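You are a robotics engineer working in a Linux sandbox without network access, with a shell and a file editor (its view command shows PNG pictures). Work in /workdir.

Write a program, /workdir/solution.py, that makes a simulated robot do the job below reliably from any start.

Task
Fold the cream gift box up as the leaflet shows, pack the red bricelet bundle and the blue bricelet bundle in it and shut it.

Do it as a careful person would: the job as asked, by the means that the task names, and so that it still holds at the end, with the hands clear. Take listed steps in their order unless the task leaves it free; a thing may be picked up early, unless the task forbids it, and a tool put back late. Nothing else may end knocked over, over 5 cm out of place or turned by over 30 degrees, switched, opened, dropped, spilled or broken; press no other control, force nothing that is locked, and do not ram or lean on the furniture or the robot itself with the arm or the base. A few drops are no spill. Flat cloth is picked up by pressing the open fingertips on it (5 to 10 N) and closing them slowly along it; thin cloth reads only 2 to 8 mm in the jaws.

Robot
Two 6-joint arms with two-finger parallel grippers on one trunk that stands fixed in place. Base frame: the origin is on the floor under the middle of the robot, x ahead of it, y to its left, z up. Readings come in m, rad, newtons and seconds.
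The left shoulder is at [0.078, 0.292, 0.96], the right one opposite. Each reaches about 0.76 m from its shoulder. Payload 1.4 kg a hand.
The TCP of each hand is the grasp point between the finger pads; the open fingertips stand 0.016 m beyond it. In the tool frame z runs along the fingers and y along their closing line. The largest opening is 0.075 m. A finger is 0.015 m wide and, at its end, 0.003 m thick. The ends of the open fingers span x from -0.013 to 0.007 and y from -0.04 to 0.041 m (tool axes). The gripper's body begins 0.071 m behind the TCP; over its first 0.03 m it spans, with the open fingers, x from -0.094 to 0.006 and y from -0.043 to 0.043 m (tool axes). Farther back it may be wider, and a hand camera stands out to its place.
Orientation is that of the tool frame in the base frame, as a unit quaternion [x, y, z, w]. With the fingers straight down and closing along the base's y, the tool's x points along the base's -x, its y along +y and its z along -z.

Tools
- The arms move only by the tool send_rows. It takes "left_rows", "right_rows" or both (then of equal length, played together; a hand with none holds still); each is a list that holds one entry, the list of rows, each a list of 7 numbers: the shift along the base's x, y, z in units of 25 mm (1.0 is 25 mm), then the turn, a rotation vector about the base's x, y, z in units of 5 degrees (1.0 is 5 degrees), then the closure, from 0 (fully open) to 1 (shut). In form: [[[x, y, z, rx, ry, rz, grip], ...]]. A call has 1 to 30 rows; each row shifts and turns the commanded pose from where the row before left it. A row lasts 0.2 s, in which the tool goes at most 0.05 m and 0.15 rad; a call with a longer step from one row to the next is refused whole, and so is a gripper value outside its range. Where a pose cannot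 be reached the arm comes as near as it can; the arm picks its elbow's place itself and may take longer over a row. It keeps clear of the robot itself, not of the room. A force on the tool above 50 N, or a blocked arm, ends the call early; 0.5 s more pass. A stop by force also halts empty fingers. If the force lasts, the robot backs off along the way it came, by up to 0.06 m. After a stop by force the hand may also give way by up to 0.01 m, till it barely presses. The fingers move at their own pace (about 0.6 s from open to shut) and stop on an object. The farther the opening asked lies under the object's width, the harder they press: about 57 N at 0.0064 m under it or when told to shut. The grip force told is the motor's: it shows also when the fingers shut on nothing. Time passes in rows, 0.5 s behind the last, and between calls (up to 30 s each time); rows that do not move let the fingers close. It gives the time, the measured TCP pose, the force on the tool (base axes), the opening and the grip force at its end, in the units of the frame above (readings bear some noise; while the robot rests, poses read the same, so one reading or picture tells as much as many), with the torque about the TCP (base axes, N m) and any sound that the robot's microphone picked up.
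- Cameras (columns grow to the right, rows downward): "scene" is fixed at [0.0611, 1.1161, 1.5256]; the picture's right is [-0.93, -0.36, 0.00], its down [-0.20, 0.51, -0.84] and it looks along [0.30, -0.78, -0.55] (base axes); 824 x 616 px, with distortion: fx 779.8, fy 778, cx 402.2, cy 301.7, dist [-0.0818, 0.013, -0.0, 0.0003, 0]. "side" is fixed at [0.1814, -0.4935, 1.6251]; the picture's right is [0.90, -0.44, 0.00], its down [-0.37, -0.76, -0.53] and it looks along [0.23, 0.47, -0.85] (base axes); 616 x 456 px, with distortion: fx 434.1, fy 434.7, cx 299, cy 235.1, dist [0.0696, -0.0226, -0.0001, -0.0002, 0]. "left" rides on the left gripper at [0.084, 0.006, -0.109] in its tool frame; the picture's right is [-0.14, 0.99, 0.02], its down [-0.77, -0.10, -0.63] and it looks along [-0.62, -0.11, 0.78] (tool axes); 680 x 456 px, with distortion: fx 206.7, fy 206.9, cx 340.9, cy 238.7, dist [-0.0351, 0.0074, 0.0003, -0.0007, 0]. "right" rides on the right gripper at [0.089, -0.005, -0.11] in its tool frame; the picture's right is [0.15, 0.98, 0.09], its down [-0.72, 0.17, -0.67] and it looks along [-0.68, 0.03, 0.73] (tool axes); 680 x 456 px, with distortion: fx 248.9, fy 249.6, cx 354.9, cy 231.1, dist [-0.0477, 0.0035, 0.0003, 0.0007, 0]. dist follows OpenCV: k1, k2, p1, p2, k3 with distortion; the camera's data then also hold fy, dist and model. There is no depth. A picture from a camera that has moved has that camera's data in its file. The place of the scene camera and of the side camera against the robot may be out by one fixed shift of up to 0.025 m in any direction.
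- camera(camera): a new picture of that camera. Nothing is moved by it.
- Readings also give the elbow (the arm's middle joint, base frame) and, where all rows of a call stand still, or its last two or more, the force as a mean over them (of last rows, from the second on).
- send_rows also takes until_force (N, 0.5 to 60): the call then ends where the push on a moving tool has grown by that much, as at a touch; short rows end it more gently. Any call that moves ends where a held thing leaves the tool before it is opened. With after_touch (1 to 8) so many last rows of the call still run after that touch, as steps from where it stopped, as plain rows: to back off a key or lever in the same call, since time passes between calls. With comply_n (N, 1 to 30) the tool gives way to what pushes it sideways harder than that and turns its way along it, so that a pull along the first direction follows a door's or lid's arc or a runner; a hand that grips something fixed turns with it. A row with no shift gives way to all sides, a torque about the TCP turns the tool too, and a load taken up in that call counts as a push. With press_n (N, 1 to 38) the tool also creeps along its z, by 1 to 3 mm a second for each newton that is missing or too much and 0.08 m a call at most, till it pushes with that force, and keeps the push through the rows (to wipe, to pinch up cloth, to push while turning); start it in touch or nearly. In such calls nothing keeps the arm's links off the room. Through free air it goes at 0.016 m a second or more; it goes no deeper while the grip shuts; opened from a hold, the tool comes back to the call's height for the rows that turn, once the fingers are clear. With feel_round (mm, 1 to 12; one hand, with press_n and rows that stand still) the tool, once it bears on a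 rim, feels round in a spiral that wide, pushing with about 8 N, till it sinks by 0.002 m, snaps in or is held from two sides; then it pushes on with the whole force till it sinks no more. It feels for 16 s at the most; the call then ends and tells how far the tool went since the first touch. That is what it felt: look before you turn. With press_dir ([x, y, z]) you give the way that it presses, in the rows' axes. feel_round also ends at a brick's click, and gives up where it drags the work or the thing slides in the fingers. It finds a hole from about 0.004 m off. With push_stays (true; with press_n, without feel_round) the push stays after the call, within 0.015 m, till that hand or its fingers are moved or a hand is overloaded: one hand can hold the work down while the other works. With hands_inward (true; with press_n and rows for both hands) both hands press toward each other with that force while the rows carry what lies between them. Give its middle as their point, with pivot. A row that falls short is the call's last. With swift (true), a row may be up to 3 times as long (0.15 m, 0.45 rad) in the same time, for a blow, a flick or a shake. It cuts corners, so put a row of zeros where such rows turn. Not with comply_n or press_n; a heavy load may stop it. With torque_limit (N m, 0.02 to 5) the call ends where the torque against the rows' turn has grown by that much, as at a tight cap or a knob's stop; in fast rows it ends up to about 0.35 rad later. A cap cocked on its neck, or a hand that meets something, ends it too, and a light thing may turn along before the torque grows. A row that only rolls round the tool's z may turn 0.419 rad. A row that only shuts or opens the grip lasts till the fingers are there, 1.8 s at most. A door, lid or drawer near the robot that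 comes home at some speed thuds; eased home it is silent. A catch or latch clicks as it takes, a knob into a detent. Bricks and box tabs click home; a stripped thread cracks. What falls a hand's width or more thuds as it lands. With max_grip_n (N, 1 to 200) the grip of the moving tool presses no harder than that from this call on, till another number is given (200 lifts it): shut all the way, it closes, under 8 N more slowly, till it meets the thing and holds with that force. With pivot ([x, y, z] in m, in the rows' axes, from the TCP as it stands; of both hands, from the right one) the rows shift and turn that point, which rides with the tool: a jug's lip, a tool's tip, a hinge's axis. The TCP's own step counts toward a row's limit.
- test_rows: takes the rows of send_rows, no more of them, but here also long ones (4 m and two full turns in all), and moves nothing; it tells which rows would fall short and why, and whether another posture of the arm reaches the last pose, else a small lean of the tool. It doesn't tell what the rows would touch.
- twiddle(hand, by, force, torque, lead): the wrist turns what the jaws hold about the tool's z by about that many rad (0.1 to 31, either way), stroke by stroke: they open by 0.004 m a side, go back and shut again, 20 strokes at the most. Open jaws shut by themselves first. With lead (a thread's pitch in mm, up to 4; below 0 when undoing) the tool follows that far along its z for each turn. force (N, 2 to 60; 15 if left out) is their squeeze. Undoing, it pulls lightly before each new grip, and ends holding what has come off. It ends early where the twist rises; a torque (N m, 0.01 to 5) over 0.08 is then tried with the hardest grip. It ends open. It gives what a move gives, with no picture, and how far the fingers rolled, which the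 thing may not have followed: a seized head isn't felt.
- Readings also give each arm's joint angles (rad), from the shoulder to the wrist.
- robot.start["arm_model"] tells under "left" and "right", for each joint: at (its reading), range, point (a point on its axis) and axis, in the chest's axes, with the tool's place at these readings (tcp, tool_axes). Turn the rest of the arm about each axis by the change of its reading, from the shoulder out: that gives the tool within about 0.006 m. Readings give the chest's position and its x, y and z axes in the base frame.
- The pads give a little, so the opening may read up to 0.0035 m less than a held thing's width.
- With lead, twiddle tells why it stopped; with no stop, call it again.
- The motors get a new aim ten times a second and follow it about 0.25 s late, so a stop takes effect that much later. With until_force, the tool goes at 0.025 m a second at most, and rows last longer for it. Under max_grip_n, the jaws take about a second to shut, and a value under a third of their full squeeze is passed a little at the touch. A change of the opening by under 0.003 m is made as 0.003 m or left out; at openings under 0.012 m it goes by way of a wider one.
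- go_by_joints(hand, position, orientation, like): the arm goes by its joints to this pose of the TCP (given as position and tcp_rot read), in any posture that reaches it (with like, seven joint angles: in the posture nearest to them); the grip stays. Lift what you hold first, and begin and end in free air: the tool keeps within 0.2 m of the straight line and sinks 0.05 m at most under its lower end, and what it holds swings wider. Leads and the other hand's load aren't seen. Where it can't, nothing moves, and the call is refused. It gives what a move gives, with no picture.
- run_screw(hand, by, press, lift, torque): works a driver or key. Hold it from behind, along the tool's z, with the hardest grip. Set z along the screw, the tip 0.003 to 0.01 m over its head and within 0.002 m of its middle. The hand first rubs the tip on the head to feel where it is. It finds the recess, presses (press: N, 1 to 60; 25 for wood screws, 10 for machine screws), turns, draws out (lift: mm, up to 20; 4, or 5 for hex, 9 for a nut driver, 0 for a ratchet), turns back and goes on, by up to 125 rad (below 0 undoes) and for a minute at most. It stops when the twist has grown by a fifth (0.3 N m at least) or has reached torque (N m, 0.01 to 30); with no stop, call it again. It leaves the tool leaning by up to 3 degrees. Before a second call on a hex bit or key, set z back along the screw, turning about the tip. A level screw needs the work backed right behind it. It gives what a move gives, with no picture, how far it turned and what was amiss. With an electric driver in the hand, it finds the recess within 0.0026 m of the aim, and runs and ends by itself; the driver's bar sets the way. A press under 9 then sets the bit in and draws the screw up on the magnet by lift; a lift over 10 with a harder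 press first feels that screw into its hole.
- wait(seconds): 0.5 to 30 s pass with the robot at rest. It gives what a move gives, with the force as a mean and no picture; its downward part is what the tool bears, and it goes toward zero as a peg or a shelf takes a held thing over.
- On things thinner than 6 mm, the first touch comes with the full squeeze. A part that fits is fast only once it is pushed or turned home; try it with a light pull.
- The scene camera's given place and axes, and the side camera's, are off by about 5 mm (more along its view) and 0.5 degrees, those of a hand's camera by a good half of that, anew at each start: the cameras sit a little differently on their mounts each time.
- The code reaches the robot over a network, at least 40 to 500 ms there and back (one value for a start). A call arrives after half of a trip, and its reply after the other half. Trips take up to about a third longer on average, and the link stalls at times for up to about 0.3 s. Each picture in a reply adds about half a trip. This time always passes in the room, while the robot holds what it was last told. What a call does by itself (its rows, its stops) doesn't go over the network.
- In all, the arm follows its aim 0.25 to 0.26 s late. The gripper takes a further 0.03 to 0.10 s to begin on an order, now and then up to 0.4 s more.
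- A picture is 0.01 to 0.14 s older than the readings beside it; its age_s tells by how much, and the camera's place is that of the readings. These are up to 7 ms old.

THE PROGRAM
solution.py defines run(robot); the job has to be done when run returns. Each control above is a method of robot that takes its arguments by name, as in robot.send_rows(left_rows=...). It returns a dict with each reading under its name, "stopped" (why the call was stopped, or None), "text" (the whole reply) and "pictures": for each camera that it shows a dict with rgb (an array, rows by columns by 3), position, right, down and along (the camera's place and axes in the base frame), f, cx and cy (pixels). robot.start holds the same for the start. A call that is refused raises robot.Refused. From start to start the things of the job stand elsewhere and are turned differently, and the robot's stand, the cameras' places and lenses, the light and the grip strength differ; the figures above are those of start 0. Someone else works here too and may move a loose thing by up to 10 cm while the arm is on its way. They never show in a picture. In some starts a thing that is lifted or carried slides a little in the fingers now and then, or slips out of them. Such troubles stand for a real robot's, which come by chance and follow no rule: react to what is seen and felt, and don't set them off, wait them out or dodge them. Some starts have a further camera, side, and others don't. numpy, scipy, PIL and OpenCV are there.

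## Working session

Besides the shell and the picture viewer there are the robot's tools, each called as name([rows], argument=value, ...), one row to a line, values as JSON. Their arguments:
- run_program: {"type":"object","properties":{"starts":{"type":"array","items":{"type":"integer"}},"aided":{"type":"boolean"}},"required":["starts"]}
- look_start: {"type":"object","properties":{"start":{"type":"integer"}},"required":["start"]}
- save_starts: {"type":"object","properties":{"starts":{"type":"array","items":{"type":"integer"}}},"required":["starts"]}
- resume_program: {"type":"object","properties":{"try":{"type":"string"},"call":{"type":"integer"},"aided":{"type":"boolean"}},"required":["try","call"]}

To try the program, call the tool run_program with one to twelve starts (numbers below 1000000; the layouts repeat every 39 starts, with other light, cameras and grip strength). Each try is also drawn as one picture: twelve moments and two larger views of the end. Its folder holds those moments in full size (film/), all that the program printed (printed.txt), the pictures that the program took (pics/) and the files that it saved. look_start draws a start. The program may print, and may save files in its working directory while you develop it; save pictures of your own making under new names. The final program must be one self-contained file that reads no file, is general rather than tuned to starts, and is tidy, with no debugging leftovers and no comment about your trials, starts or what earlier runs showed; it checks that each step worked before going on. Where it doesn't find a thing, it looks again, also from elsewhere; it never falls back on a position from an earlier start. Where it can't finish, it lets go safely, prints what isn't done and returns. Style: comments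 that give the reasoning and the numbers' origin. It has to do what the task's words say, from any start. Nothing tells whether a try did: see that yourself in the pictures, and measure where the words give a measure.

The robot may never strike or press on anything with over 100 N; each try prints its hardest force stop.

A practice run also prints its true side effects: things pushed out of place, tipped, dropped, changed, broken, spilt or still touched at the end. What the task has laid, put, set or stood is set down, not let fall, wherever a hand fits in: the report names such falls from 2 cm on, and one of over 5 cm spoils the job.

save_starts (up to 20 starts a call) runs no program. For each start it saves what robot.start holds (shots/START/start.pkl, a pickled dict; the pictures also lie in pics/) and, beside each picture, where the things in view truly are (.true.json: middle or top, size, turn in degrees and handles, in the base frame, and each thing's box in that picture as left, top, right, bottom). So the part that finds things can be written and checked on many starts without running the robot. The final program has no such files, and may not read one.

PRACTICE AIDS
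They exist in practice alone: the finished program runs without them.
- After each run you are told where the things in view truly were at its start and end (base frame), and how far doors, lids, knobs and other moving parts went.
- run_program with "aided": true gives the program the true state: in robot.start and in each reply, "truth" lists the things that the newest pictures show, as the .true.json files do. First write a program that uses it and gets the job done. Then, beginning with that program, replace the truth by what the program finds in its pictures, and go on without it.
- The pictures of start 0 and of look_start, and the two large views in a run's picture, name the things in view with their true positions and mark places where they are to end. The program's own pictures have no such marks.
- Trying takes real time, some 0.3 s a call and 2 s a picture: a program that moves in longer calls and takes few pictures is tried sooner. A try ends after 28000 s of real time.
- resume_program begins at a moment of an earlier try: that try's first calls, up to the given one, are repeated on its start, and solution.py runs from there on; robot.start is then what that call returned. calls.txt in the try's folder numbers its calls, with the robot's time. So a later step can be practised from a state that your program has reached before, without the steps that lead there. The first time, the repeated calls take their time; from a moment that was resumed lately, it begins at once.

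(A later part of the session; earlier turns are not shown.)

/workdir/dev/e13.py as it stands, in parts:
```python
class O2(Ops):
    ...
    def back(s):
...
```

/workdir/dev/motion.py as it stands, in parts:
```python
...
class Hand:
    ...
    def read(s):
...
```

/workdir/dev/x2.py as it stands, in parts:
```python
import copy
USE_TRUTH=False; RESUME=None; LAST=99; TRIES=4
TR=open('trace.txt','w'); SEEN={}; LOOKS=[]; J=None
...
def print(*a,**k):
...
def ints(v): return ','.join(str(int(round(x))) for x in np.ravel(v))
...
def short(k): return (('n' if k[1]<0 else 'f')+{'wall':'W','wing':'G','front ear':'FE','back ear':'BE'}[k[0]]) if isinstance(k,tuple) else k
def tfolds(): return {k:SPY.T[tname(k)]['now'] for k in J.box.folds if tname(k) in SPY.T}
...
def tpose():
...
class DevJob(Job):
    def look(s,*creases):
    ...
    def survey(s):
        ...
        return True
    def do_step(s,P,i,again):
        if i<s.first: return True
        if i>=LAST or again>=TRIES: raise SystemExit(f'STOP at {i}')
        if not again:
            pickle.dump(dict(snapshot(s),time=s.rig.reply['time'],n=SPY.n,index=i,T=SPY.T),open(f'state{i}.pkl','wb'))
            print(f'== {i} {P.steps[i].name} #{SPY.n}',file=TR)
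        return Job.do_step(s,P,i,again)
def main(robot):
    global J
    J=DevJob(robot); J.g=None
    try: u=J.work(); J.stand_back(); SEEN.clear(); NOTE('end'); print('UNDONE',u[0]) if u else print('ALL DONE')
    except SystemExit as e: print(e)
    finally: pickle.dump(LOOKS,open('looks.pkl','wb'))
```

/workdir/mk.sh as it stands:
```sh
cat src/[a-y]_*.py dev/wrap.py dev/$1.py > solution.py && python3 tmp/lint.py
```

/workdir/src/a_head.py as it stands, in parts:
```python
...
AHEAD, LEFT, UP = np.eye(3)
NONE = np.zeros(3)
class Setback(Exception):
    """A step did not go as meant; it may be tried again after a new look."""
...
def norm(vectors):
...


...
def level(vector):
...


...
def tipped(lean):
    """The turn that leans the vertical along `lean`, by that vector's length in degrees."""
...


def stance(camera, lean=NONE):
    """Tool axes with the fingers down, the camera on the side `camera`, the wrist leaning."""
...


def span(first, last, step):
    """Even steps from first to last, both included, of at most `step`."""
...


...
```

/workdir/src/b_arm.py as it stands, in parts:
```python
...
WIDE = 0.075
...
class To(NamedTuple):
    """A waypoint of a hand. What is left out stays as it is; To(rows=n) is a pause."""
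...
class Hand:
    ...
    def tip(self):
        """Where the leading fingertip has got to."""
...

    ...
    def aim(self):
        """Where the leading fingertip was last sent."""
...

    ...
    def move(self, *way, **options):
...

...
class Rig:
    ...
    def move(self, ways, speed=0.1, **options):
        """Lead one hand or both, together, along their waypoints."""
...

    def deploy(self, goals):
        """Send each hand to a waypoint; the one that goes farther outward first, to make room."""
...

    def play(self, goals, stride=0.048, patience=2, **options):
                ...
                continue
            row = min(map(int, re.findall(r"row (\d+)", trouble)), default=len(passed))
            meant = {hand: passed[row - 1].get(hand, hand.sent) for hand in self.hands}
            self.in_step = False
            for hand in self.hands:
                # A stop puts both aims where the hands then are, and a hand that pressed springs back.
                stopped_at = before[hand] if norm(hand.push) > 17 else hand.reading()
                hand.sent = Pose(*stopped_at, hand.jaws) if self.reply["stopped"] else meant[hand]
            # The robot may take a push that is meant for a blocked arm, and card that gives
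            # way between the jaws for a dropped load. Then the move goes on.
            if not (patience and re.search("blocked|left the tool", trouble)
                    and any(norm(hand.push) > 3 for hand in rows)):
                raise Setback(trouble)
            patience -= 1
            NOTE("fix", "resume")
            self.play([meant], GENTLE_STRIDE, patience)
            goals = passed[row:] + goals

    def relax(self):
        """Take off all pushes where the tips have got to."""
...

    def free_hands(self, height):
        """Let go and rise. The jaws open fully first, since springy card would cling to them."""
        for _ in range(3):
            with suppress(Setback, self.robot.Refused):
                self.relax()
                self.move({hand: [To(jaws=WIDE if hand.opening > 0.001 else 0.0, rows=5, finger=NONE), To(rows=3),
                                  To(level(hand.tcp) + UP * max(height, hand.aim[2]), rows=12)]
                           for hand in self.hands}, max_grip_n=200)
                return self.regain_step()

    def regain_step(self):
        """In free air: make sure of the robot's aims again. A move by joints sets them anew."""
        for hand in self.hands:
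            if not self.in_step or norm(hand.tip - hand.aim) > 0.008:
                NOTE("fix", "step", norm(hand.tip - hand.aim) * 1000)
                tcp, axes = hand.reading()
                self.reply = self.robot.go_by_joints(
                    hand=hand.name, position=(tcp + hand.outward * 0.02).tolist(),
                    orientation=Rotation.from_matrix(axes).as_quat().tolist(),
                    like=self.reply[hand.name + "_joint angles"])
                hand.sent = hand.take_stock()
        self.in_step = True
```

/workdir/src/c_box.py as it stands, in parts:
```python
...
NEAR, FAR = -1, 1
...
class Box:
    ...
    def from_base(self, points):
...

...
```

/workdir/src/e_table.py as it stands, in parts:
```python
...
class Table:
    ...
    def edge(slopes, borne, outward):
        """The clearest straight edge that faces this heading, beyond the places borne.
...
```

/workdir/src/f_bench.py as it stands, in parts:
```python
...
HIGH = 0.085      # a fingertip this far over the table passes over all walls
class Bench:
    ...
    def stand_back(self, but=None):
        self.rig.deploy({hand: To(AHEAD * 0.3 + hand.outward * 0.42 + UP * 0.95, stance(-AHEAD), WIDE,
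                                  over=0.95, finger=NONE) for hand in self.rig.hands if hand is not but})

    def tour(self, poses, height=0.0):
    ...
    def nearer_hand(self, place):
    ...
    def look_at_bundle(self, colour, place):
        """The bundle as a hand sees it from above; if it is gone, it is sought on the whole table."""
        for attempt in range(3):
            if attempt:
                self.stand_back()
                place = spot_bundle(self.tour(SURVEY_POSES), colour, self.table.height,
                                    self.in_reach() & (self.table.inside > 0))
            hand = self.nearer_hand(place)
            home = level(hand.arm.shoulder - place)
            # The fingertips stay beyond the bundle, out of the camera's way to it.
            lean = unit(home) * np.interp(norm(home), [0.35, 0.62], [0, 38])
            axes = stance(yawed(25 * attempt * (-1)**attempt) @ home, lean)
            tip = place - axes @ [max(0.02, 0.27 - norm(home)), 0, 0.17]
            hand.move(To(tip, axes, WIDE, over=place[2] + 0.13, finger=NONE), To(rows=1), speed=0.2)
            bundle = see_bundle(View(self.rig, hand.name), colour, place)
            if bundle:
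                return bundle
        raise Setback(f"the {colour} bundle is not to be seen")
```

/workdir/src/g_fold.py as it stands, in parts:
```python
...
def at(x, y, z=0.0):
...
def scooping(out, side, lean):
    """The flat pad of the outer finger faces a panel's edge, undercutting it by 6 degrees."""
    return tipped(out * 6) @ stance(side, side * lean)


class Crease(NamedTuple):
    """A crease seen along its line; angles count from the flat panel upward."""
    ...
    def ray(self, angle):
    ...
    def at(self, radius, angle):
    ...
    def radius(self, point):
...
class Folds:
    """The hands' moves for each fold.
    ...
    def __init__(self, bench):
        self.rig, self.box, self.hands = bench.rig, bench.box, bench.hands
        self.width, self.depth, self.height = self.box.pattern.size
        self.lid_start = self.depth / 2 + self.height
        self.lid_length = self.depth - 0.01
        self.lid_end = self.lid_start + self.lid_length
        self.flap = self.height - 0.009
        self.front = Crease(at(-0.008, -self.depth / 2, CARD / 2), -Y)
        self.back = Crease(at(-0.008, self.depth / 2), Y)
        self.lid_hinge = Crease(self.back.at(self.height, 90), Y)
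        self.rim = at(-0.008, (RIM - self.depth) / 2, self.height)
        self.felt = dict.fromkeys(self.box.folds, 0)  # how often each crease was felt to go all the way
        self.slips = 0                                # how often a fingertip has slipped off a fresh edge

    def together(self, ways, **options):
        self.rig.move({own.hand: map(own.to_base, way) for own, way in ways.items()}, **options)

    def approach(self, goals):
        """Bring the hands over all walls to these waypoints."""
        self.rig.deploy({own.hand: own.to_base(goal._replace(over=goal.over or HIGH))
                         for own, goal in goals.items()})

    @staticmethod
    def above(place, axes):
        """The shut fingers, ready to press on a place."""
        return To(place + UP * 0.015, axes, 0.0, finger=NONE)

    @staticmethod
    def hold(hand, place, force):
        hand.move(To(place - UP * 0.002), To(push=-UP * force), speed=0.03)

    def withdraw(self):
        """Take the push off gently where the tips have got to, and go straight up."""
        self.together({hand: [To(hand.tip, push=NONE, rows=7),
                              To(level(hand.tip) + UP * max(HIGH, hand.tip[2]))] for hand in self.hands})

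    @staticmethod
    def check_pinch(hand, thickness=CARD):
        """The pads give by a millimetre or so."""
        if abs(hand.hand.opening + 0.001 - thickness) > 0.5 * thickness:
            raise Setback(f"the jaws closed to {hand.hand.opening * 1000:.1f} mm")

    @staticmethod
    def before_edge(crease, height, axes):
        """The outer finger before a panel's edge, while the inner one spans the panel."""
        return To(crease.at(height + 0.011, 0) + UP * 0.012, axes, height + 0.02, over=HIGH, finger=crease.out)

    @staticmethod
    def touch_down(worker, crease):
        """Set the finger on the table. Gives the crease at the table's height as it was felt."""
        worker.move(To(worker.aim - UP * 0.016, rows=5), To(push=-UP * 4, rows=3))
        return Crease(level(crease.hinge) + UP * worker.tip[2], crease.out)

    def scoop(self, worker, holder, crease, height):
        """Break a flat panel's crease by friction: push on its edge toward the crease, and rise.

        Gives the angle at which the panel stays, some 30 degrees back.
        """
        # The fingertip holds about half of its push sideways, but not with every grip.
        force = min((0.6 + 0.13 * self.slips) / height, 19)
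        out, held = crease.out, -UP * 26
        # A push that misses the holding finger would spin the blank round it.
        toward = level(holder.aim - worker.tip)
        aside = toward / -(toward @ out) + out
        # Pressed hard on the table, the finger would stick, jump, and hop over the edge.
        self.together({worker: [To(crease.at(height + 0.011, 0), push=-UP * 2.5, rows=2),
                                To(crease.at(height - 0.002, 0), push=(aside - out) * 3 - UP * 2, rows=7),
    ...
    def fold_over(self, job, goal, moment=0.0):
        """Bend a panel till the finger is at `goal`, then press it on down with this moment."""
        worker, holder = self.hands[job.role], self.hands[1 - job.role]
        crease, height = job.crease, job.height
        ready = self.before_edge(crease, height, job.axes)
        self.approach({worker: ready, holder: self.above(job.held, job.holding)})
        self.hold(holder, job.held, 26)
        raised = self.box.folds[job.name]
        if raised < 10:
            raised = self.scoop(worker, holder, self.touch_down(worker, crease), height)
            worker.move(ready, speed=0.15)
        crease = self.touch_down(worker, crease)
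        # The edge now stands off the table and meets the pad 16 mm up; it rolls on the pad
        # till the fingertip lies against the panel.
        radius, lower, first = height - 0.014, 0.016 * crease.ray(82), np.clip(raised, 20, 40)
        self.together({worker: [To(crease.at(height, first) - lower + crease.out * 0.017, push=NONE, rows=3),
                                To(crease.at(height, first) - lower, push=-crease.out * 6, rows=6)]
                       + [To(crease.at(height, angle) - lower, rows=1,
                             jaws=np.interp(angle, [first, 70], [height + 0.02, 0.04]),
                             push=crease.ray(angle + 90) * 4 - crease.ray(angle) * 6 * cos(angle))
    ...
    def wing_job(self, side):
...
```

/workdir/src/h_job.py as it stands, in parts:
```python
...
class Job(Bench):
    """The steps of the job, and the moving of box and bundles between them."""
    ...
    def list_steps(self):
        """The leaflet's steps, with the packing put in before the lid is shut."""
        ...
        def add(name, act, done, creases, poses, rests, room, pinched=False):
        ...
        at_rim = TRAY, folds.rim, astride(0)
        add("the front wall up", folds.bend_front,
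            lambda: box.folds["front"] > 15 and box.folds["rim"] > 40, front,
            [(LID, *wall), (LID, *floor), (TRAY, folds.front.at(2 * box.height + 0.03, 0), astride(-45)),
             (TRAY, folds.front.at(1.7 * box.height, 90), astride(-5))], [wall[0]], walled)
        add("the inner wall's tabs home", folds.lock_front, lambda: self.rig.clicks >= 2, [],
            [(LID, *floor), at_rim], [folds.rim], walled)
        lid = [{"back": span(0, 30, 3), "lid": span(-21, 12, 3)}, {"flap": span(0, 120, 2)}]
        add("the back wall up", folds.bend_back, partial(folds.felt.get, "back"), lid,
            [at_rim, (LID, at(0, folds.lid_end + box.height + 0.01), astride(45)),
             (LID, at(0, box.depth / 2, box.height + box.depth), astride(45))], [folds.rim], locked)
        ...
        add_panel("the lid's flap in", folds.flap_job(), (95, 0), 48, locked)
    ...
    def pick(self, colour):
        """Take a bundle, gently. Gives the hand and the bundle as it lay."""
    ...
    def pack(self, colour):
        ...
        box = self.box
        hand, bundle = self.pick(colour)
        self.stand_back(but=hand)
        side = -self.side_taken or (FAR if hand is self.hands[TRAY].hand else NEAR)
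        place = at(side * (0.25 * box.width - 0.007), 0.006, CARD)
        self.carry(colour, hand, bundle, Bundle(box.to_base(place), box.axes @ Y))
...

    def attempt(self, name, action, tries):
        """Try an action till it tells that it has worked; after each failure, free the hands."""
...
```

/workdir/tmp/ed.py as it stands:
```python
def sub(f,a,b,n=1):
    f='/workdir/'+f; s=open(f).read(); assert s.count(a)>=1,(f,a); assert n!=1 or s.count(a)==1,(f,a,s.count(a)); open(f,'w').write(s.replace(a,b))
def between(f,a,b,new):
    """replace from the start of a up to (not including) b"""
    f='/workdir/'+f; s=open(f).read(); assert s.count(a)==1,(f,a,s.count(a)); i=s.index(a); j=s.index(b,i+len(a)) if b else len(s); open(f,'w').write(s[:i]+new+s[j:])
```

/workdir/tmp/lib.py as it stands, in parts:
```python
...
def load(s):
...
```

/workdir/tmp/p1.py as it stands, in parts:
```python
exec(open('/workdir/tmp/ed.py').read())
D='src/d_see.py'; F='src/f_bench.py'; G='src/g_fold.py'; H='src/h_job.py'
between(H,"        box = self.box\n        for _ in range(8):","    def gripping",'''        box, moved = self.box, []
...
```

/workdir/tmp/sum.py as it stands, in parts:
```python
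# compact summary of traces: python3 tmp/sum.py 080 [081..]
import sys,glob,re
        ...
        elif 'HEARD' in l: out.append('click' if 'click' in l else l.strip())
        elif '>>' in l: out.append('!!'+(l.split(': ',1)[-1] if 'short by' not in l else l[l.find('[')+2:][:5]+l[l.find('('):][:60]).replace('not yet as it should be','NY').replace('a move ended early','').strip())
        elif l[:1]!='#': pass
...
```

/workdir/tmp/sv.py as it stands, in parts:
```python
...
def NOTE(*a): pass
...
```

```bash
cd /workdir
python3 - <<'E'
s=open('/workdir/dev/x2.py').read()
s=s.replace("USE_TRUTH=False; RESUME=None","USE_TRUTH=True; RESUME='090_start7'")
s=s[:s.index('def main(robot)')]+'''def main(robot):
    global J
    J=DevJob(robot); J.g=None; J.survey(); F=Folds(J); b=J.box; job=F.wing_job(NEAR); worker,holder=J.hands[job.role],J.hands[1-job.role]; H=job.height
    w=lambda:tfolds()[job.name]; held=-UP*26; holding=False
    for lean,under,down,rows in [(24,6,2,7),(24,6,4,7),(24,6,7,7),(24,6,4,20),(12,6,2,7),(12,6,4,7),(24,0,4,7),(24,12,4,7),(0,6,4,7)]*2:
        axes=tipped(job.crease.out*under)@stance(Y,Y*lean); out=job.crease.out
        try:
            if not holding: b.centre,b.yaw=tpose()
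            F.approach({worker:F.before_edge(job.crease,H,axes)})
            if not holding: F.approach({holder:F.above(job.held,job.holding)}); F.hold(holder,job.held,26); holding=True
            crease=F.touch_down(worker,job.crease); toward=level(holder.aim-worker.tip); aside=toward/-(toward@out)+out
            pos=lambda:'%.1f,%.1f'%tuple(((worker.tip-crease.at(H,0))*1000)[::2]); A=[]; hop=lambda:(worker.tip-crease.at(H,0))@out<-.022
            worker.move(To(crease.at(H+.011,0),push=-UP*down,rows=2),To(crease.at(H-.002,0),push=(aside-out)*2-UP*down,rows=rows)); A.append(pos())
            for p in (3,5,8,12,15):
                if hop(): break
                F.together({worker:[To(push=(aside-out)*p-UP*down,rows=4)],holder:[To(push=held-(aside-out)*(p-3),rows=4)]}); A.append(pos())
            for l in (0,1.5,3):
                if hop() or w()>8: break
                worker.move(To(crease.at(H-.002,3),push=(aside-out)*13+UP*l,rows=4)); A.append(pos()+f'>{w():.0f}')
            print(lean,under,down,rows,'|',*A,'HOP' if hop() else '','d',ints(b.from_base(tpose()[0])[:2]*1000),file=TR,flush=True)
            h=hop(); F.together({worker:[To(worker.tip if h else crease.at(H,0),push=NONE,rows=8),To(worker.tip+out*.012)],holder:[To(push=held,rows=2 if h else 8)]})
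            if h or norm(tpose()[0]-b.centre)>.004: F.withdraw(); holding=False
        except Setback as e: print(lean,under,str(e)[-70:],file=TR); J.rig.free_hands(.87); holding=False
'''
open('/workdir/dev/x4.py','w').write(s)
E
sh mk.sh x4 | grep -v attr
```

```text
(no output)
```

resume_program(try="090_start7", call=373, aided=true)

```text
start 7: the program ran to its end; ended at 1223 s after 205 calls; force stops 0; side effects: none; picture: runs/091_start7/film.png
truly, at the start (base frame, m): cream gift box middle [0.36, 0.032, 0.745], turned 37.0 degrees; bricelet bundle middle [0.241, 0.45, 0.756], turned -22.0 degrees; cream gift box inside top [0.359, 0.034, 0.747], turned 37.0 degrees; bricelet bundle middle [0.361, -0.273, 0.756], turned 41.0 degrees; cream gift box left front ear middle [0.347, -0.125, 0.745], turned to -0.0 degrees (shut 90.0, open 0.0); cream gift box left side middle [0.276, -0.032, 0.745], turned to 0.0 degrees (shut 90.0, open 0.0); cream gift box right back ear middle [0.374, 0.188, 0.745], turned to 0.0 degrees (shut 90.0, open 0.0); cream gift box front wall middle [0.431, -0.06, 0.745], turned to -0.0 degrees (shut 90.0, open 0.0); cream gift box right lid wing middle [0.297, 0.273, 0.745], turned to 0.0 degrees (shut 90.0, open 0.0); cream gift box wall top middle [0.448, -0.082, 0.745], turned to -0.0 degrees (shut 90.0, open 0.0); cream gift box back wall middle [0.29, 0.124, 0.745], turned to -0.0 degrees (shut 90.0, open 0.0); cream gift box inner wall middle [0.465, -0.104, 0.745], turned to 0.0 degrees (shut 90.0, open 0.0); cream gift box lid middle [0.223, 0.212, 0.745], turned to -0.0 degrees (shut 90.0, open 0.0); cream gift box left back ear middle [0.206, 0.059, 0.745], turned to 0.0 degrees (shut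 90.0, open 0.0); cream gift box right side middle [0.445, 0.097, 0.745], turned to -0.0 degrees (shut 90.0, open 0.0); cream gift box right front ear middle [0.515, 0.004, 0.745], turned to -0.0 degrees (shut 90.0, open 0.0)
truly, at the end (base frame, m): cream gift box middle [0.407, -0.174, 0.745], turned 4.0 degrees; bricelet bundle middle [0.241, 0.45, 0.756], turned -22.0 degrees; cream gift box inside top [0.407, -0.172, 0.747], turned 4.0 degrees; bricelet bundle middle [0.448, -0.465, 0.756], turned 30.0 degrees; cream gift box lid middle [0.392, 0.052, 0.756], turned to -1.4 degrees (shut 90.0, open 0.0); cream gift box left lid wing middle [0.296, 0.049, 0.756], turned to 0.0 degrees (shut 90.0, open 0.0); cream gift box right lid wing middle [0.488, 0.061, 0.757], turned to 0.2 degrees (shut 90.0, open 0.0); cream gift box lid flap middle [0.386, 0.147, 0.78], turned to 54.3 degrees (shut 90.0, open 0.0); cream gift box right back ear middle [0.454, -0.083, 0.77], turned to 90.3 degrees (shut 90.0, open 0.0); cream gift box back wall middle [0.399, -0.058, 0.748], turned to 5.6 degrees (shut 90.0, open 0.0); cream gift box left back ear middle [0.349, -0.091, 0.77], turned to 92.7 degrees (shut 90.0, open 0.0); cream gift box right side middle [0.488, -0.169, 0.77], turned to 89.9 degrees (shut 90.0, open 0.0); cream gift box left side middle [0.326, -0.179, 0.77], turned to 90.0 degrees (shut 90.0, open 0.0); cream gift box wall top middle [0.413, -0.261, 0.796], turned to 79.6 degrees (shut 90.0, open 0.0); cream gift box inner wall middle [0.412, -0.257, 0.772], turned to 99.4 degrees (shut 90.0, open 0.0); cream gift box right front ear middle [0.464, -0.258, 0.77], turned to 89.6 degrees (shut 90.0, open 0.0)
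truly, parts that move: cream gift box left front ear turns from 90 (shut) to 0 (open) degrees: -0 at the start, -78.4 to 164.7 on the way, 89.6 at the end; cream gift box left side turns from 90 (shut) to 0 (open) degrees: 0 at the start, 0 to 160.8 on the way, 90 at the end; cream gift box right back ear turns from 90 (shut) to 0 (open) degrees: 0 at the start, -77 to 159.9 on the way, 90.3 at the end; cream gift box front wall turns from 90 (shut) to 0 (open) degrees: -0 at the start, -0 to 90.6 on the way, 89.5 at the end; cream gift box right lid wing turns from 90 (shut) to 0 (open) degrees: 0 at the start, 0 to 0.2 on the way, 0.2 at the end; cream gift box wall top turns from 90 (shut) to 0 (open) degrees: -0 at the start, -0.1 to 98.4 on the way, 79.6 at the end; cream gift box back wall turns from 90 (shut) to 0 (open) degrees: -0 at the start, -3.2 to 7.3 on the way, 5.6 at the end; cream gift box inner wall turns from 90 (shut) to 0 (open) degrees: 0 at the start, 0 to 113.7 on the way, 99.4 at the end
   !! ['left hw 7 (row 7: the arm would meet the other arm; short by 0.002 m and 0.052 rad)']
   !! ['right ow 4 (row 4: the arm would meet the other arm; short by 0.006 m and 0.017 rad)']
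```

```bash
cd /workdir && cat runs/091*/trace.txt | cut -c1-170
```

```text
24 6 2 7 | 1.5,3.2 22.1,6.3 HOP d 0,1
24 6 4 7 | -1.6,0.4 1.8,0.5 2.7,0.4 4.2,0.9 6.0,1.2 7.3,1.3 7.4,2.2>0 7.5,2.2>0 7.6,2.3>0  d 0,0
24 6 7 7 | -8.7,-0.2 -8.3,-0.2 -6.6,0.2 3.9,0.5 5.7,0.5 6.9,0.7 7.2,2.2>0 7.4,2.5>0 7.6,3.0>1  d 0,0
24 6 4 20 | 1.5,0.9 1.6,0.1 2.7,0.5 4.1,0.7 6.0,0.9 7.3,1.0 7.0,2.0>0 7.3,2.1>0 7.5,2.3>0  d 0,0
12 6 2 7 | 2.1,1.4 2.5,1.7 3.5,1.8 4.8,2.1 6.5,2.4 7.8,2.5 7.3,3.0>0 7.5,3.8>1 7.3,5.5>3  d 0,0
12 6 4 7 | 1.9,0.3 2.4,0.3 3.1,0.3 4.3,0.4 6.2,0.8 7.4,1.0 7.4,1.9>0 7.5,2.2>0 7.6,5.2>4  d 0,0
24 0 4 7 | 1.4,1.1 10.5,1.3 39.1,5.4 HOP d 0,0
24 12 4 7 | 0.2,0.8 0.6,0.6 1.8,0.8 3.2,1.0 5.1,1.1 6.2,1.6 6.3,2.7>0 6.7,2.9>0 6.5,3.5>1  d 0,1
  >>    !! ['left hw 7 (row 7: the arm would meet the other arm; short by 0.002 m and 0.052 rad)']
0 6 w 7: the arm would meet the other arm; short by 0.002 m and 0.052 rad)
#467 fix step 9.87 | front=90 rim=80 inner=99 back=6 flap=54 nW=90 nFE=90 nBE=93 fW=90 fFE=90 fBE=90 | d-1,-1,0 | 31,215,122 -94,256,133
#468 fix step 1.15 |  | d-1,-1,0 | 32,215,124 -92,274,132
24 6 2 7 | -3.3,0.4 0.3,0.5 1.0,0.8 2.3,1.1 4.4,1.4 5.7,1.3 5.4,2.2>1 5.4,2.4>1 5.7,3.1>2  d 0,0
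24 6 4 7 | -10.8,0.3 -8.3,0.5 -6.7,0.7 2.3,0.9 4.1,0.9 5.3,1.3 5.3,2.5>1 5.4,2.4>1 5.6,2.8>1  d 0,0
24 6 7 7 | -10.0,-0.2 -9.7,-0.1 -8.7,-0.1 -7.3,0.1 -2.4,0.3 4.8,0.7 5.2,2.1>1 5.4,2.3>1 5.5,2.3>1  d 0,0
24 6 4 20 | -10.5,0.1 -9.0,0.4 -7.7,0.3 2.6,0.5 4.2,1.0 5.6,1.5 5.5,1.9>1 5.4,2.1>1 5.7,2.2>1  d 0,0
  >>    !! ['right ow 4 (row 4: the arm would meet the other arm; short by 0.006 m and 0.017 rad)']
12 6 w 4: the arm would meet the other arm; short by 0.006 m and 0.017 rad)
#528 fix step 3.04 |  | d0,0,0 | 41,217,126 -83,260,126
#529 fix step 9.57 |  | d0,0,0 | 42,217,127 -81,276,126
12 6 4 7 | -11.3,-0.1 -10.9,-0.1 -6.5,0.0 2.0,0.7 3.6,0.7 4.9,1.1 4.5,1.8>0 4.6,2.2>0 4.9,2.5>1  d -1,0
24 0 4 7 | -10.9,2.6 -10.3,2.9 33.6,3.8 HOP d -1,0
24 12 4 7 | -11.6,0.3 -11.2,0.3 -10.4,0.3 -9.0,0.7 -7.4,1.1 5.3,1.4 5.2,2.7>0 5.3,2.9>0 5.6,3.5>1  d 1,0
#572 fix resume |  | d1,0,0 t6 | 36,227,1 -123,261,-2
#573 fix resume |  | d1,1,0 t5 | 36,228,1 -123,262,-2
0 6 hand on something outside); the commanded pose is now the measured one
#576 fix step 9.08 |  | d1,1,1 | 31,221,118 -84,260,125
#577 fix step 8.61 |  | d1,1,1 | 31,221,118 -84,279,123
```

```bash
cd /workdir; grep -h " arc \| pinch " runs/090_start{3,7}/trace.txt | cut -c1-100; grep -B3 -A1 -m1 "other arm" runs/090_start3/trace.txt | cut -c1-100; python3 - <<'E'
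import pickle,numpy as np
for s in (3,19,24):
    L=pickle.load(open(f'/workdir/runs/090_start{s}/log.pkl','rb')); last=[]
    for i,e in enumerate(L[:110]):
        B=[np.array(t['centre'][:2]) for t in e[2].get('truth',[]) if 'bundle' in t['name']]
        for b in B:
            if i and i<86 and min([np.linalg.norm(b-a) for a in last]+[1])>.01: print(s,i,e[0],b,e[2].get('left_gripper_width'),e[2].get('right_gripper_width'))
        last+=B
    if s==3:
        i=next(i for i,e in enumerate(L) if 'other arm' in e[2]['text']); print([(j,L[j][0],{k[0]:len(v[0]) for k,v in L[j][1].items() if 'rows' in k}) for j in range(i-6,i+1)])
E
grep -A14 "== 7" runs/090_start7/trace.txt | cut -c1-110;
```

```text
#431 pinch 3.5 | lid=8 flap=26 | d2,-2,-0 | -12,-88,16 -7,317,60
#445 pinch 1.9 | lid=7 flap=30 | d2,-1,0 t1 | -12,-87,17 -6,317,61
#446 arc  | rim=82 inner=98 flap=-48 | d1,3,1 t3 | -11,-85,17 -6,98,240
#447 arc  | lid=-0 flap=41 | d3,4,0 t1 | -11,-86,16 -8,328,27
#345 pinch 2.2 | lid=7 flap=28 | d3,0,1 t2 | -11,-87,17 -4,317,69
#346 arc  | flap=-48 | d1,5,2 t4 | -11,-83,18 -4,97,245
#347 arc  | lid=-0 flap=40 | d3,5,1 t2 | -10,-85,18 -6,330,33
#107 look q0.37 344,64,-6 |  | d0,0,-1
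#117 look q0.36 374,108,-5 |  | d0,0,-0
#127 look q0.35 383,124,-4 |  | d0,-2,0
  >>    !! ['right ow 2 (row 2: the arm would meet the other arm; short by 0.003 m and 0.0 rad)']
  >> the near side wall up: right hand out of reach, approached as far as the arm can: row 2 (row 2:
3 77 send_rows [0.536 0.435] 0.0751 0.0751
[(140, 'send_rows', {'r': 2, 'l': 2}), (141, 'send_rows', {'r': 2, 'l': 2}), (142, 'send_rows', {'r': 2, 'l': 2}), (143, 'send_rows', {'r': 2, 'l': 2}), (144, 'send_rows', {'r': 2, 'l': 2}), (145, 'send_rows', {'r': 2, 'l': 2}), (146, 'send_rows', {'r': 2, 'l': 2})]
19 75 send_rows [0.278 0.252] 0.0751 0.0751
19 77 send_rows [0.263 0.256] 0.0751 0.0751
19 83 send_rows [0.289 0.44 ] 0.0483 0.0751
24 77 send_rows [0.515 0.513] 0.075 0.075
== 7 the inner wall's tabs home #278
#282 up  | front=88 | d1,1,0 | -10,-90,39 -7,40,-7
#283 shut 39.6 |  | d1,1,0 | -7,-89,41 -7,39,-7
#284 over 39.6 | front=90 rim=95 inner=8 | d1,1,0 | -9,-89,39 -7,40,-7
#286 sink 6 36.5 | rim=98 inner=23 | d1,1,0 | -10,-88,28 -7,39,-7
#287 fix resume | inner=48 | d1,1,0 | -10,-91,21 -3,34,2
#288 sink 6 25.9 | inner=50 | d1,1,0 | -10,-90,18 -7,39,-7
#289 tuck 19.7 | inner=63 | d1,1,0 | -10,-87,17 -8,39,-7
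#291 rock 8.6 | rim=70 inner=110 | d1,1,0 | -9,-85,18 -8,39,-7
#293 slip 14 |  | d1,1,0 | -10,-85,17 -7,39,-7
#294 slip 22 |  | d1,1,0 | -11,-85,16 -7,39,-7
#295 slip 28 |  | d1,1,0 | -12,-85,14 -7,39,-7
#296 slip 33 |  | d1,1,0 | -16,-85,10 -7,39,-7
#298 open  |  | d1,1,0 | -11,-87,4 -7,39,-7
#302 fix step 3.22 |  | d1,1,0 | 1,-90,140 1,203,141
```

```bash
cd /workdir && python3 - <<'E'
exec(open('/workdir/tmp/ed.py').read())
f='src/g_fold.py'
sub(f,'''undercutting it by 6 degrees."""
    return tipped(out * 6)''','''undercutting it by 8 degrees."""
    return tipped(out * 8)''')
sub(f,'''        self.slips = 0                                # how often a fingertip has slipped off a fresh edge
''','')
between(f,'    @staticmethod\n    def before_edge','    @staticmethod\n    def crank','''    @staticmethod
    def touch_down(worker, crease):
        """Set the finger on the table. Gives the crease at the table's height as it was felt."""
        worker.move(To(level(worker.aim) - UP * 0.004, rows=5), To(push=-UP * 4.5, rows=3))
        return Crease(level(crease.hinge) + UP * worker.tip[2], crease.out)

    def scoop(self, job, force, goal):
        """Raise a panel that lies low: push on its edge toward the crease with this force, and rise."""
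        worker, holder = self.hands[job.role], self.hands[1 - job.role]
        crease, height = self.touch_down(worker, job.crease), job.height
        out, held, start = crease.out, -UP * 26, level(worker.aim) + UP * 0.008
        # A push that misses the holding finger would spin the blank round it.
        toward = level(holder.aim - worker.tip)
        aside = toward / -(toward @ out) + out
        # With less than 4 N on the table, the joints' friction may float the finger over the edge.
        self.together({worker: [To(crease.at(height - 0.002, 0), push=(aside - out) * 3 - UP * 4.5, rows=8),
                                To(push=(aside - out) * 8 - UP * 4, rows=9)],
                       holder: [To(rows=8), To(push=held - (aside - out) * 4, rows=9)]})
        # The push grows with the crease's load. The edge is lost if the blank gives way, so the
        # holding finger answers all of it but the 4 N that the table's friction takes.
        angle, lift, push = 0.0, -2.0, 8.0
        for _ in range(24):
            if angle < goal:
                push = min(push + 1.2, force)
                self.together({worker: [To(crease.at(height - 0.002, angle + 5), rows=2,
                                           push=crease.ray(angle + 90) * lift + (aside - crease.ray(angle)) * push)],
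                               holder: [To(push=held - (aside - out) * (push - 4), rows=2)]})
                before, angle = angle, crease.angle(worker.tip)
                lift += 0.8 if angle - before < 4 else 0.0
        NOTE("scoop", crease.radius(worker.tip) / height, crease.angle(worker.tip), before, lift)
        if angle > 75 or not 0.55 < crease.radius(worker.tip) / height < 1.15:
            self.together({worker: [To(start + UP * HIGH, push=NONE, rows=8)], holder: [To(push=held, rows=2)]})
            raise Setback("the finger has lost the panel's edge")
        self.together({worker: [To(worker.tip, push=NONE, rows=8), To(level(start) + UP * worker.tip[2]), To(start)],
                       holder: [To(push=held, rows=8)]})

''')
between(f,'        ready = self.before_edge','        crease = self.touch_down(worker, crease)','''        # The outer finger goes before the panel's edge, while the inner one spans the panel.
        self.approach({worker: To(crease.at(height + 0.011, 0) + UP * 0.012, job.axes, height + 0.01, finger=crease.out),
                       holder: self.above(job.held, job.holding)})
        self.hold(holder, job.held, 26)
        raised = 40 if self.felt[job.name] else self.box.folds[job.name]
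        if raised < 12:
            # At first only the very tip meets the edge, and holds half of its push sideways: enough
            # to leave the edge 3 mm off the table. There it meets the flat pad, which cannot slip.
            self.scoop(job, 15, 27)
            self.scoop(job, 11, 42)
        worker.move(To(jaws=height + 0.02))
''')
sub(f,'''        if abs(hand.hand.opening + 0.001 - thickness) > 0.5 * thickness:''','''        if not 0.25 * thickness < hand.hand.opening < thickness + 0.003:''')
sub(f,'''"""The pads give by a millimetre or so."""''','''"""The pads give by a millimetre or so; card that is held askew reads thicker."""''')
f='src/b_arm.py'
between(f,'            # The robot may take a push that is meant','                raise Setback(trouble)','''            # The robot may take a push that is meant for a blocked arm, and card that gives
            # way between the jaws for a dropped load; and it does no harm if the aim of a
            # pushing hand is a few millimetres short. Then the move goes on.
            if not (patience and re.search(r"blocked|left the tool|short by 0\\.00\\d", trouble)
                    and any(norm(hand.push) > 3 for hand in rows)):
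''')
between(f,'        for _ in range(3):\n            with suppress(Setback, self.robot','    def regain_step','''        with suppress(Setback, self.robot.Refused):
            self.relax()
            self.move({hand: [To(jaws=WIDE if hand.opening > 0.001 else 0.0, rows=5), To(rows=3)]
                       for hand in self.hands})
        # Hands that are too close to each other to rise have to part as well.
        for apart in (0, 0.03, 0.05):
            with suppress(Setback, self.robot.Refused):
                self.move({hand: [To(level(hand.aim) + hand.outward * apart + UP * max(height, hand.aim[2]), rows=12)]
                           for hand in self.hands}, max_grip_n=200)
                return self.regain_step()

''')
f='src/f_bench.py'
sub(f,'''        self.rig.deploy({hand: To(AHEAD * 0.3 + hand.outward * 0.42 + UP * 0.95, stance(-AHEAD), WIDE,
                                  over=0.95, finger=NONE) for hand in self.rig.hands if hand is not but})
''','''        rests = {hand: AHEAD * 0.3 + hand.outward * 0.42 + UP * 0.95 for hand in self.rig.hands if hand is not but}
        self.rig.deploy({hand: To(rest, stance(-AHEAD), WIDE, over=rest[2], finger=NONE)
                         for hand, rest in rests.items() if norm(hand.aim - rest) > 0.001})
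''')
sub(f,'''            home = level(hand.arm.shoulder - place)
''','''            self.stand_back(but=hand)
            home = level(hand.arm.shoulder - place)
''')
f='src/h_job.py'
sub(f,'''            hand = self.nearer_hand(place)
            strain''','''            hand = self.nearer_hand(place)
            self.stand_back(but=hand)
            strain''')
sub(f,'''        hand, bundle = self.pick(colour)
        self.stand_back(but=hand)
''','''        hand, bundle = self.pick(colour)
''')
E
sed -n '/^class Step/,/^class Planner/p;/    def list_steps/,/        wall, floor = folds/p;/    def attempt/,$p' src/h_job.py
```

```text
class Step(NamedTuple):
    name: str
    act: object       # makes the moves
    done: object      # tells, after a look, whether they worked
    creases: list     # the creases to measure in that look, with the angles they may have
    poses: list       # (role, tip, axes): the poses that are hardest to reach
    rests: list       # places that need the table under them
    room: np.ndarray  # places that have to be free of other things
    pinched: bool     # whether the jaws hold the card all the way, and so know its angle


class Planner:
    def list_steps(self):
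        """The leaflet's steps, with the packing put in before the lid is shut."""
        box, folds = self.box, Folds(self)
        flat = edge_stations(box.pattern.outline, 0.015)[0] @ box.pattern.outline
        flat = np.vstack([flat, box.pattern.outline])
        walled = flat.copy()
        tray = flat[:, 1] < folds.lid_start + 0.005
        walled[tray, 0] = np.clip(flat[tray, 0], -box.width / 2 - 0.02, box.width / 2 + 0.02)
        locked = np.maximum(walled, at(-1, -box.depth / 2 - 0.02))
        middles = [NONE, at(0, folds.lid_start + 0.06)]
        steps = []

        def add(name, act, done, creases, poses, rests, room, pinched=False):
            low = [tip for _, tip, _ in poses if tip[2] < 0.02]
            room = np.vstack([room, *rests, *low])
            steps.append(Step(name, act, done, creases, poses, middles + rests, room, pinched))

        def add_panel(name, job, bend, least, room):
            def done():
                """Card on card is hard to see, so a fold that was felt twice counts as it is."""
                # Ears that stay bent far back tell best that their wall has gone far enough over.
                seen = box.folds[job.name] >= least and all(box.folds[ear] < -20 for ear in job.ears)
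                return folds.felt[job.name] >= (1 if seen else 2)

            crease = job.crease
            add(name, partial(folds.fold_over, job, *bend), done,
                [{job.name: span(0, 110, 2)}, *({ear: span(-60, 30, 5)} for ear in job.ears)],
                [(job.role, crease.at(job.height, 0), job.axes), (1 - job.role, job.held, job.holding)],
                [job.held, crease.at(job.height + 0.02, 0)], room)

        for side, name in ((NEAR, "near"), (FAR, "far")):
            # From 135 degrees on the ears lie on the blank and have to be bent back: hence 0.75 N m.
            add_panel(f"the {name} side wall up", folds.wall_job(side), (135, 0.75), 84, flat)
        for side, end in ((FAR, 1), (NEAR, 1), (NEAR, -1), (FAR, -1)):
            ear = "back ear" if end > 0 else "front ear", side
            add(f"a {ear[0]} in", partial(folds.ear, side, end), partial(folds.felt.get, ear), [{ear: span(-60, 99, 3)}],
                [(TRAY, *folds.ear_pose(side, end, angle)) for angle in (10, 165)] + [(LID, *folds.ear_holder())],
                [], walled, pinched=True)
        wall, floor = folds.front_grips()
    def attempt(self, name, action, tries):
        """Try an action till it tells that it has worked; after each failure, free the hands."""
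        for again in range(tries):
            try:
                if action(again):
                    return True
                print(f"{name}: not yet as it should be")
            except (Setback, self.rig.robot.Refused) as trouble:
                print(f"{name}: {trouble}")
                self.rig.free_hands(self.table.height + 0.12 if self.table else 0.95)
        return False

    def check(self, step):
        """Look at the box. A crease that was bent between the jaws is better felt than seen."""
        self.look(*[] if step.pinched and step.done() else step.creases)
        return step.done()

    def do_step(self, planner, index, again):
        step = planner.steps[index]
        if again and self.check(step):
            return True
        self.make_ready(planner, index)
        step.act()
        return self.check(step)

    def work(self):
        """Do the steps in their order. Gives the names of those that are not done."""
        if not self.attempt("the survey", lambda again: self.survey(), 3):
            return ["all of the job, as the blank and the bundles were not found"]
        planner = Planner(self, self.list_steps())
        for index, step in enumerate(planner.steps):
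            if not self.attempt(step.name, partial(self.do_step, planner, index), 6):
                return [step.name for step in planner.steps[index:]]
        return []


def run(robot):
    job = Job(robot)
    undone = job.work()
    with suppress(Setback, robot.Refused):
        job.stand_back()
    print("Not done: " + "; ".join(undone) if undone else "The box is folded, packed and shut.")
```

```bash
cd /workdir && python3 - <<'E'
exec(open('/workdir/tmp/ed.py').read())
f='src/h_job.py'
sub(f,'''    pinched: bool     # whether the jaws hold the card all the way, and so know its angle
''','''    sure: object      # tells whether the creases' angles are better known by feel than by sight
''')
sub(f,'room, pinched=False):','room, sure=lambda: False):')
sub(f,'room, pinched))','room, sure))')
between(f,'        def add_panel(','        for side, name in ((NEAR, "near"), (FAR, "far")):\n            # From 135','''        def felt(name, times=1):
            return lambda: folds.felt[name] >= times

        def add_panel(name, job, bend, least, room):
            def done():
                # Ears that stay bent far back tell best that their wall has gone far enough over.
                seen = box.folds[job.name] >= least and all(box.folds[ear] < -20 or folds.felt[ear] for ear in job.ears)
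                # Card on card is hard to see, so a fold that was felt twice counts as it is.
                return folds.felt[job.name] >= (1 if seen else 2)

            # The hand that holds the blank for a far panel may knock the near one back.
            panels = [job.name, (job.name[0], NEAR)] if job.crease.out[0] > 0 else [job.name]
            add(name, partial(folds.fold_over, job, *bend), done,
                [{panel: span(0, 110, 2)} for panel in panels] + [{ear: span(-60, 30, 5)} for ear in job.ears],
                [(job.role, job.crease.at(job.height, 0), job.axes), (1 - job.role, job.held, job.holding)],
                [job.held, job.crease.at(job.height + 0.02, 0)], room, felt(job.name, 2))

''')
sub(f,'partial(folds.felt.get, ear)','felt(ear)')
sub(f,'partial(folds.felt.get, "back")','felt("back")')
sub(f,'walled, pinched=True)','walled, felt(ear))')
sub(f,'''        """Look at the box. A crease that was bent between the jaws is better felt than seen."""
        self.look(*[] if step.pinched and step.done() else step.creases)''','''        self.look(*[] if step.sure() else step.creases)''')
between(f,'        for index, step in enumerate(planner.steps):','\n\ndef run','''        steps, index = planner.steps, 0
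        while index < len(steps):
            step = steps[index]
            if not (step.done() or self.attempt(step.name, partial(self.do_step, planner, index), 6)):
                break
            # A step may have undone the one before it.
            index += 1 if index == 0 or steps[index - 1].done() else -1
        return [step.name for step in steps[index:]]
''')
s=open('dev/x2.py').read()
s=s.replace("        if i<s.first: return True\n","")
s=s.replace("    def do_step(s,P,i,again):","""    def list_steps(s):
        S=Job.list_steps(s); F=S[0].act.func.__self__
        for x in S[:s.first]:
            for c in x.creases[:1]: F.felt[list(c)[0]]=1
        return [x._replace(done=lambda:True) if i<s.first else x for i,x in enumerate(S)]
    def do_step(s,P,i,again):""")
open('dev/x2.py','w').write(s)
sub('tmp/sum.py',".replace('a move ended early','')",""".replace('a move ended early','').replace("the finger has lost the panel's edge",'LOST').replace('the arm would meet the','MEET')""")
sub('tmp/sum.py',"elif '>>' in l:","elif '>>' in l and 'approached as far' in l: out.append('!!')\n        elif w[1:3]==['fix','step'] or w[1:2]==['close'] and len(w[2])<6 and ',' in w[2]: pass\n        elif '>>' in l:")
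sub('tmp/sum.py',"l[l.find('('):][:60]","l[l.find('('):].split(' m and')[0]")
E
sh mk.sh x2 | grep -v attr; awk 'length>120' src/*.py
```

```text
        self.approach({worker: To(crease.at(height + 0.011, 0) + UP * 0.012, job.axes, height + 0.01, finger=crease.out),
        worker.move(To(axes=astride(-40), push=Y * 3 - UP * 2, rows=5), To(axes=astride(0), push=Y * 2 - UP * 4, rows=9))
```

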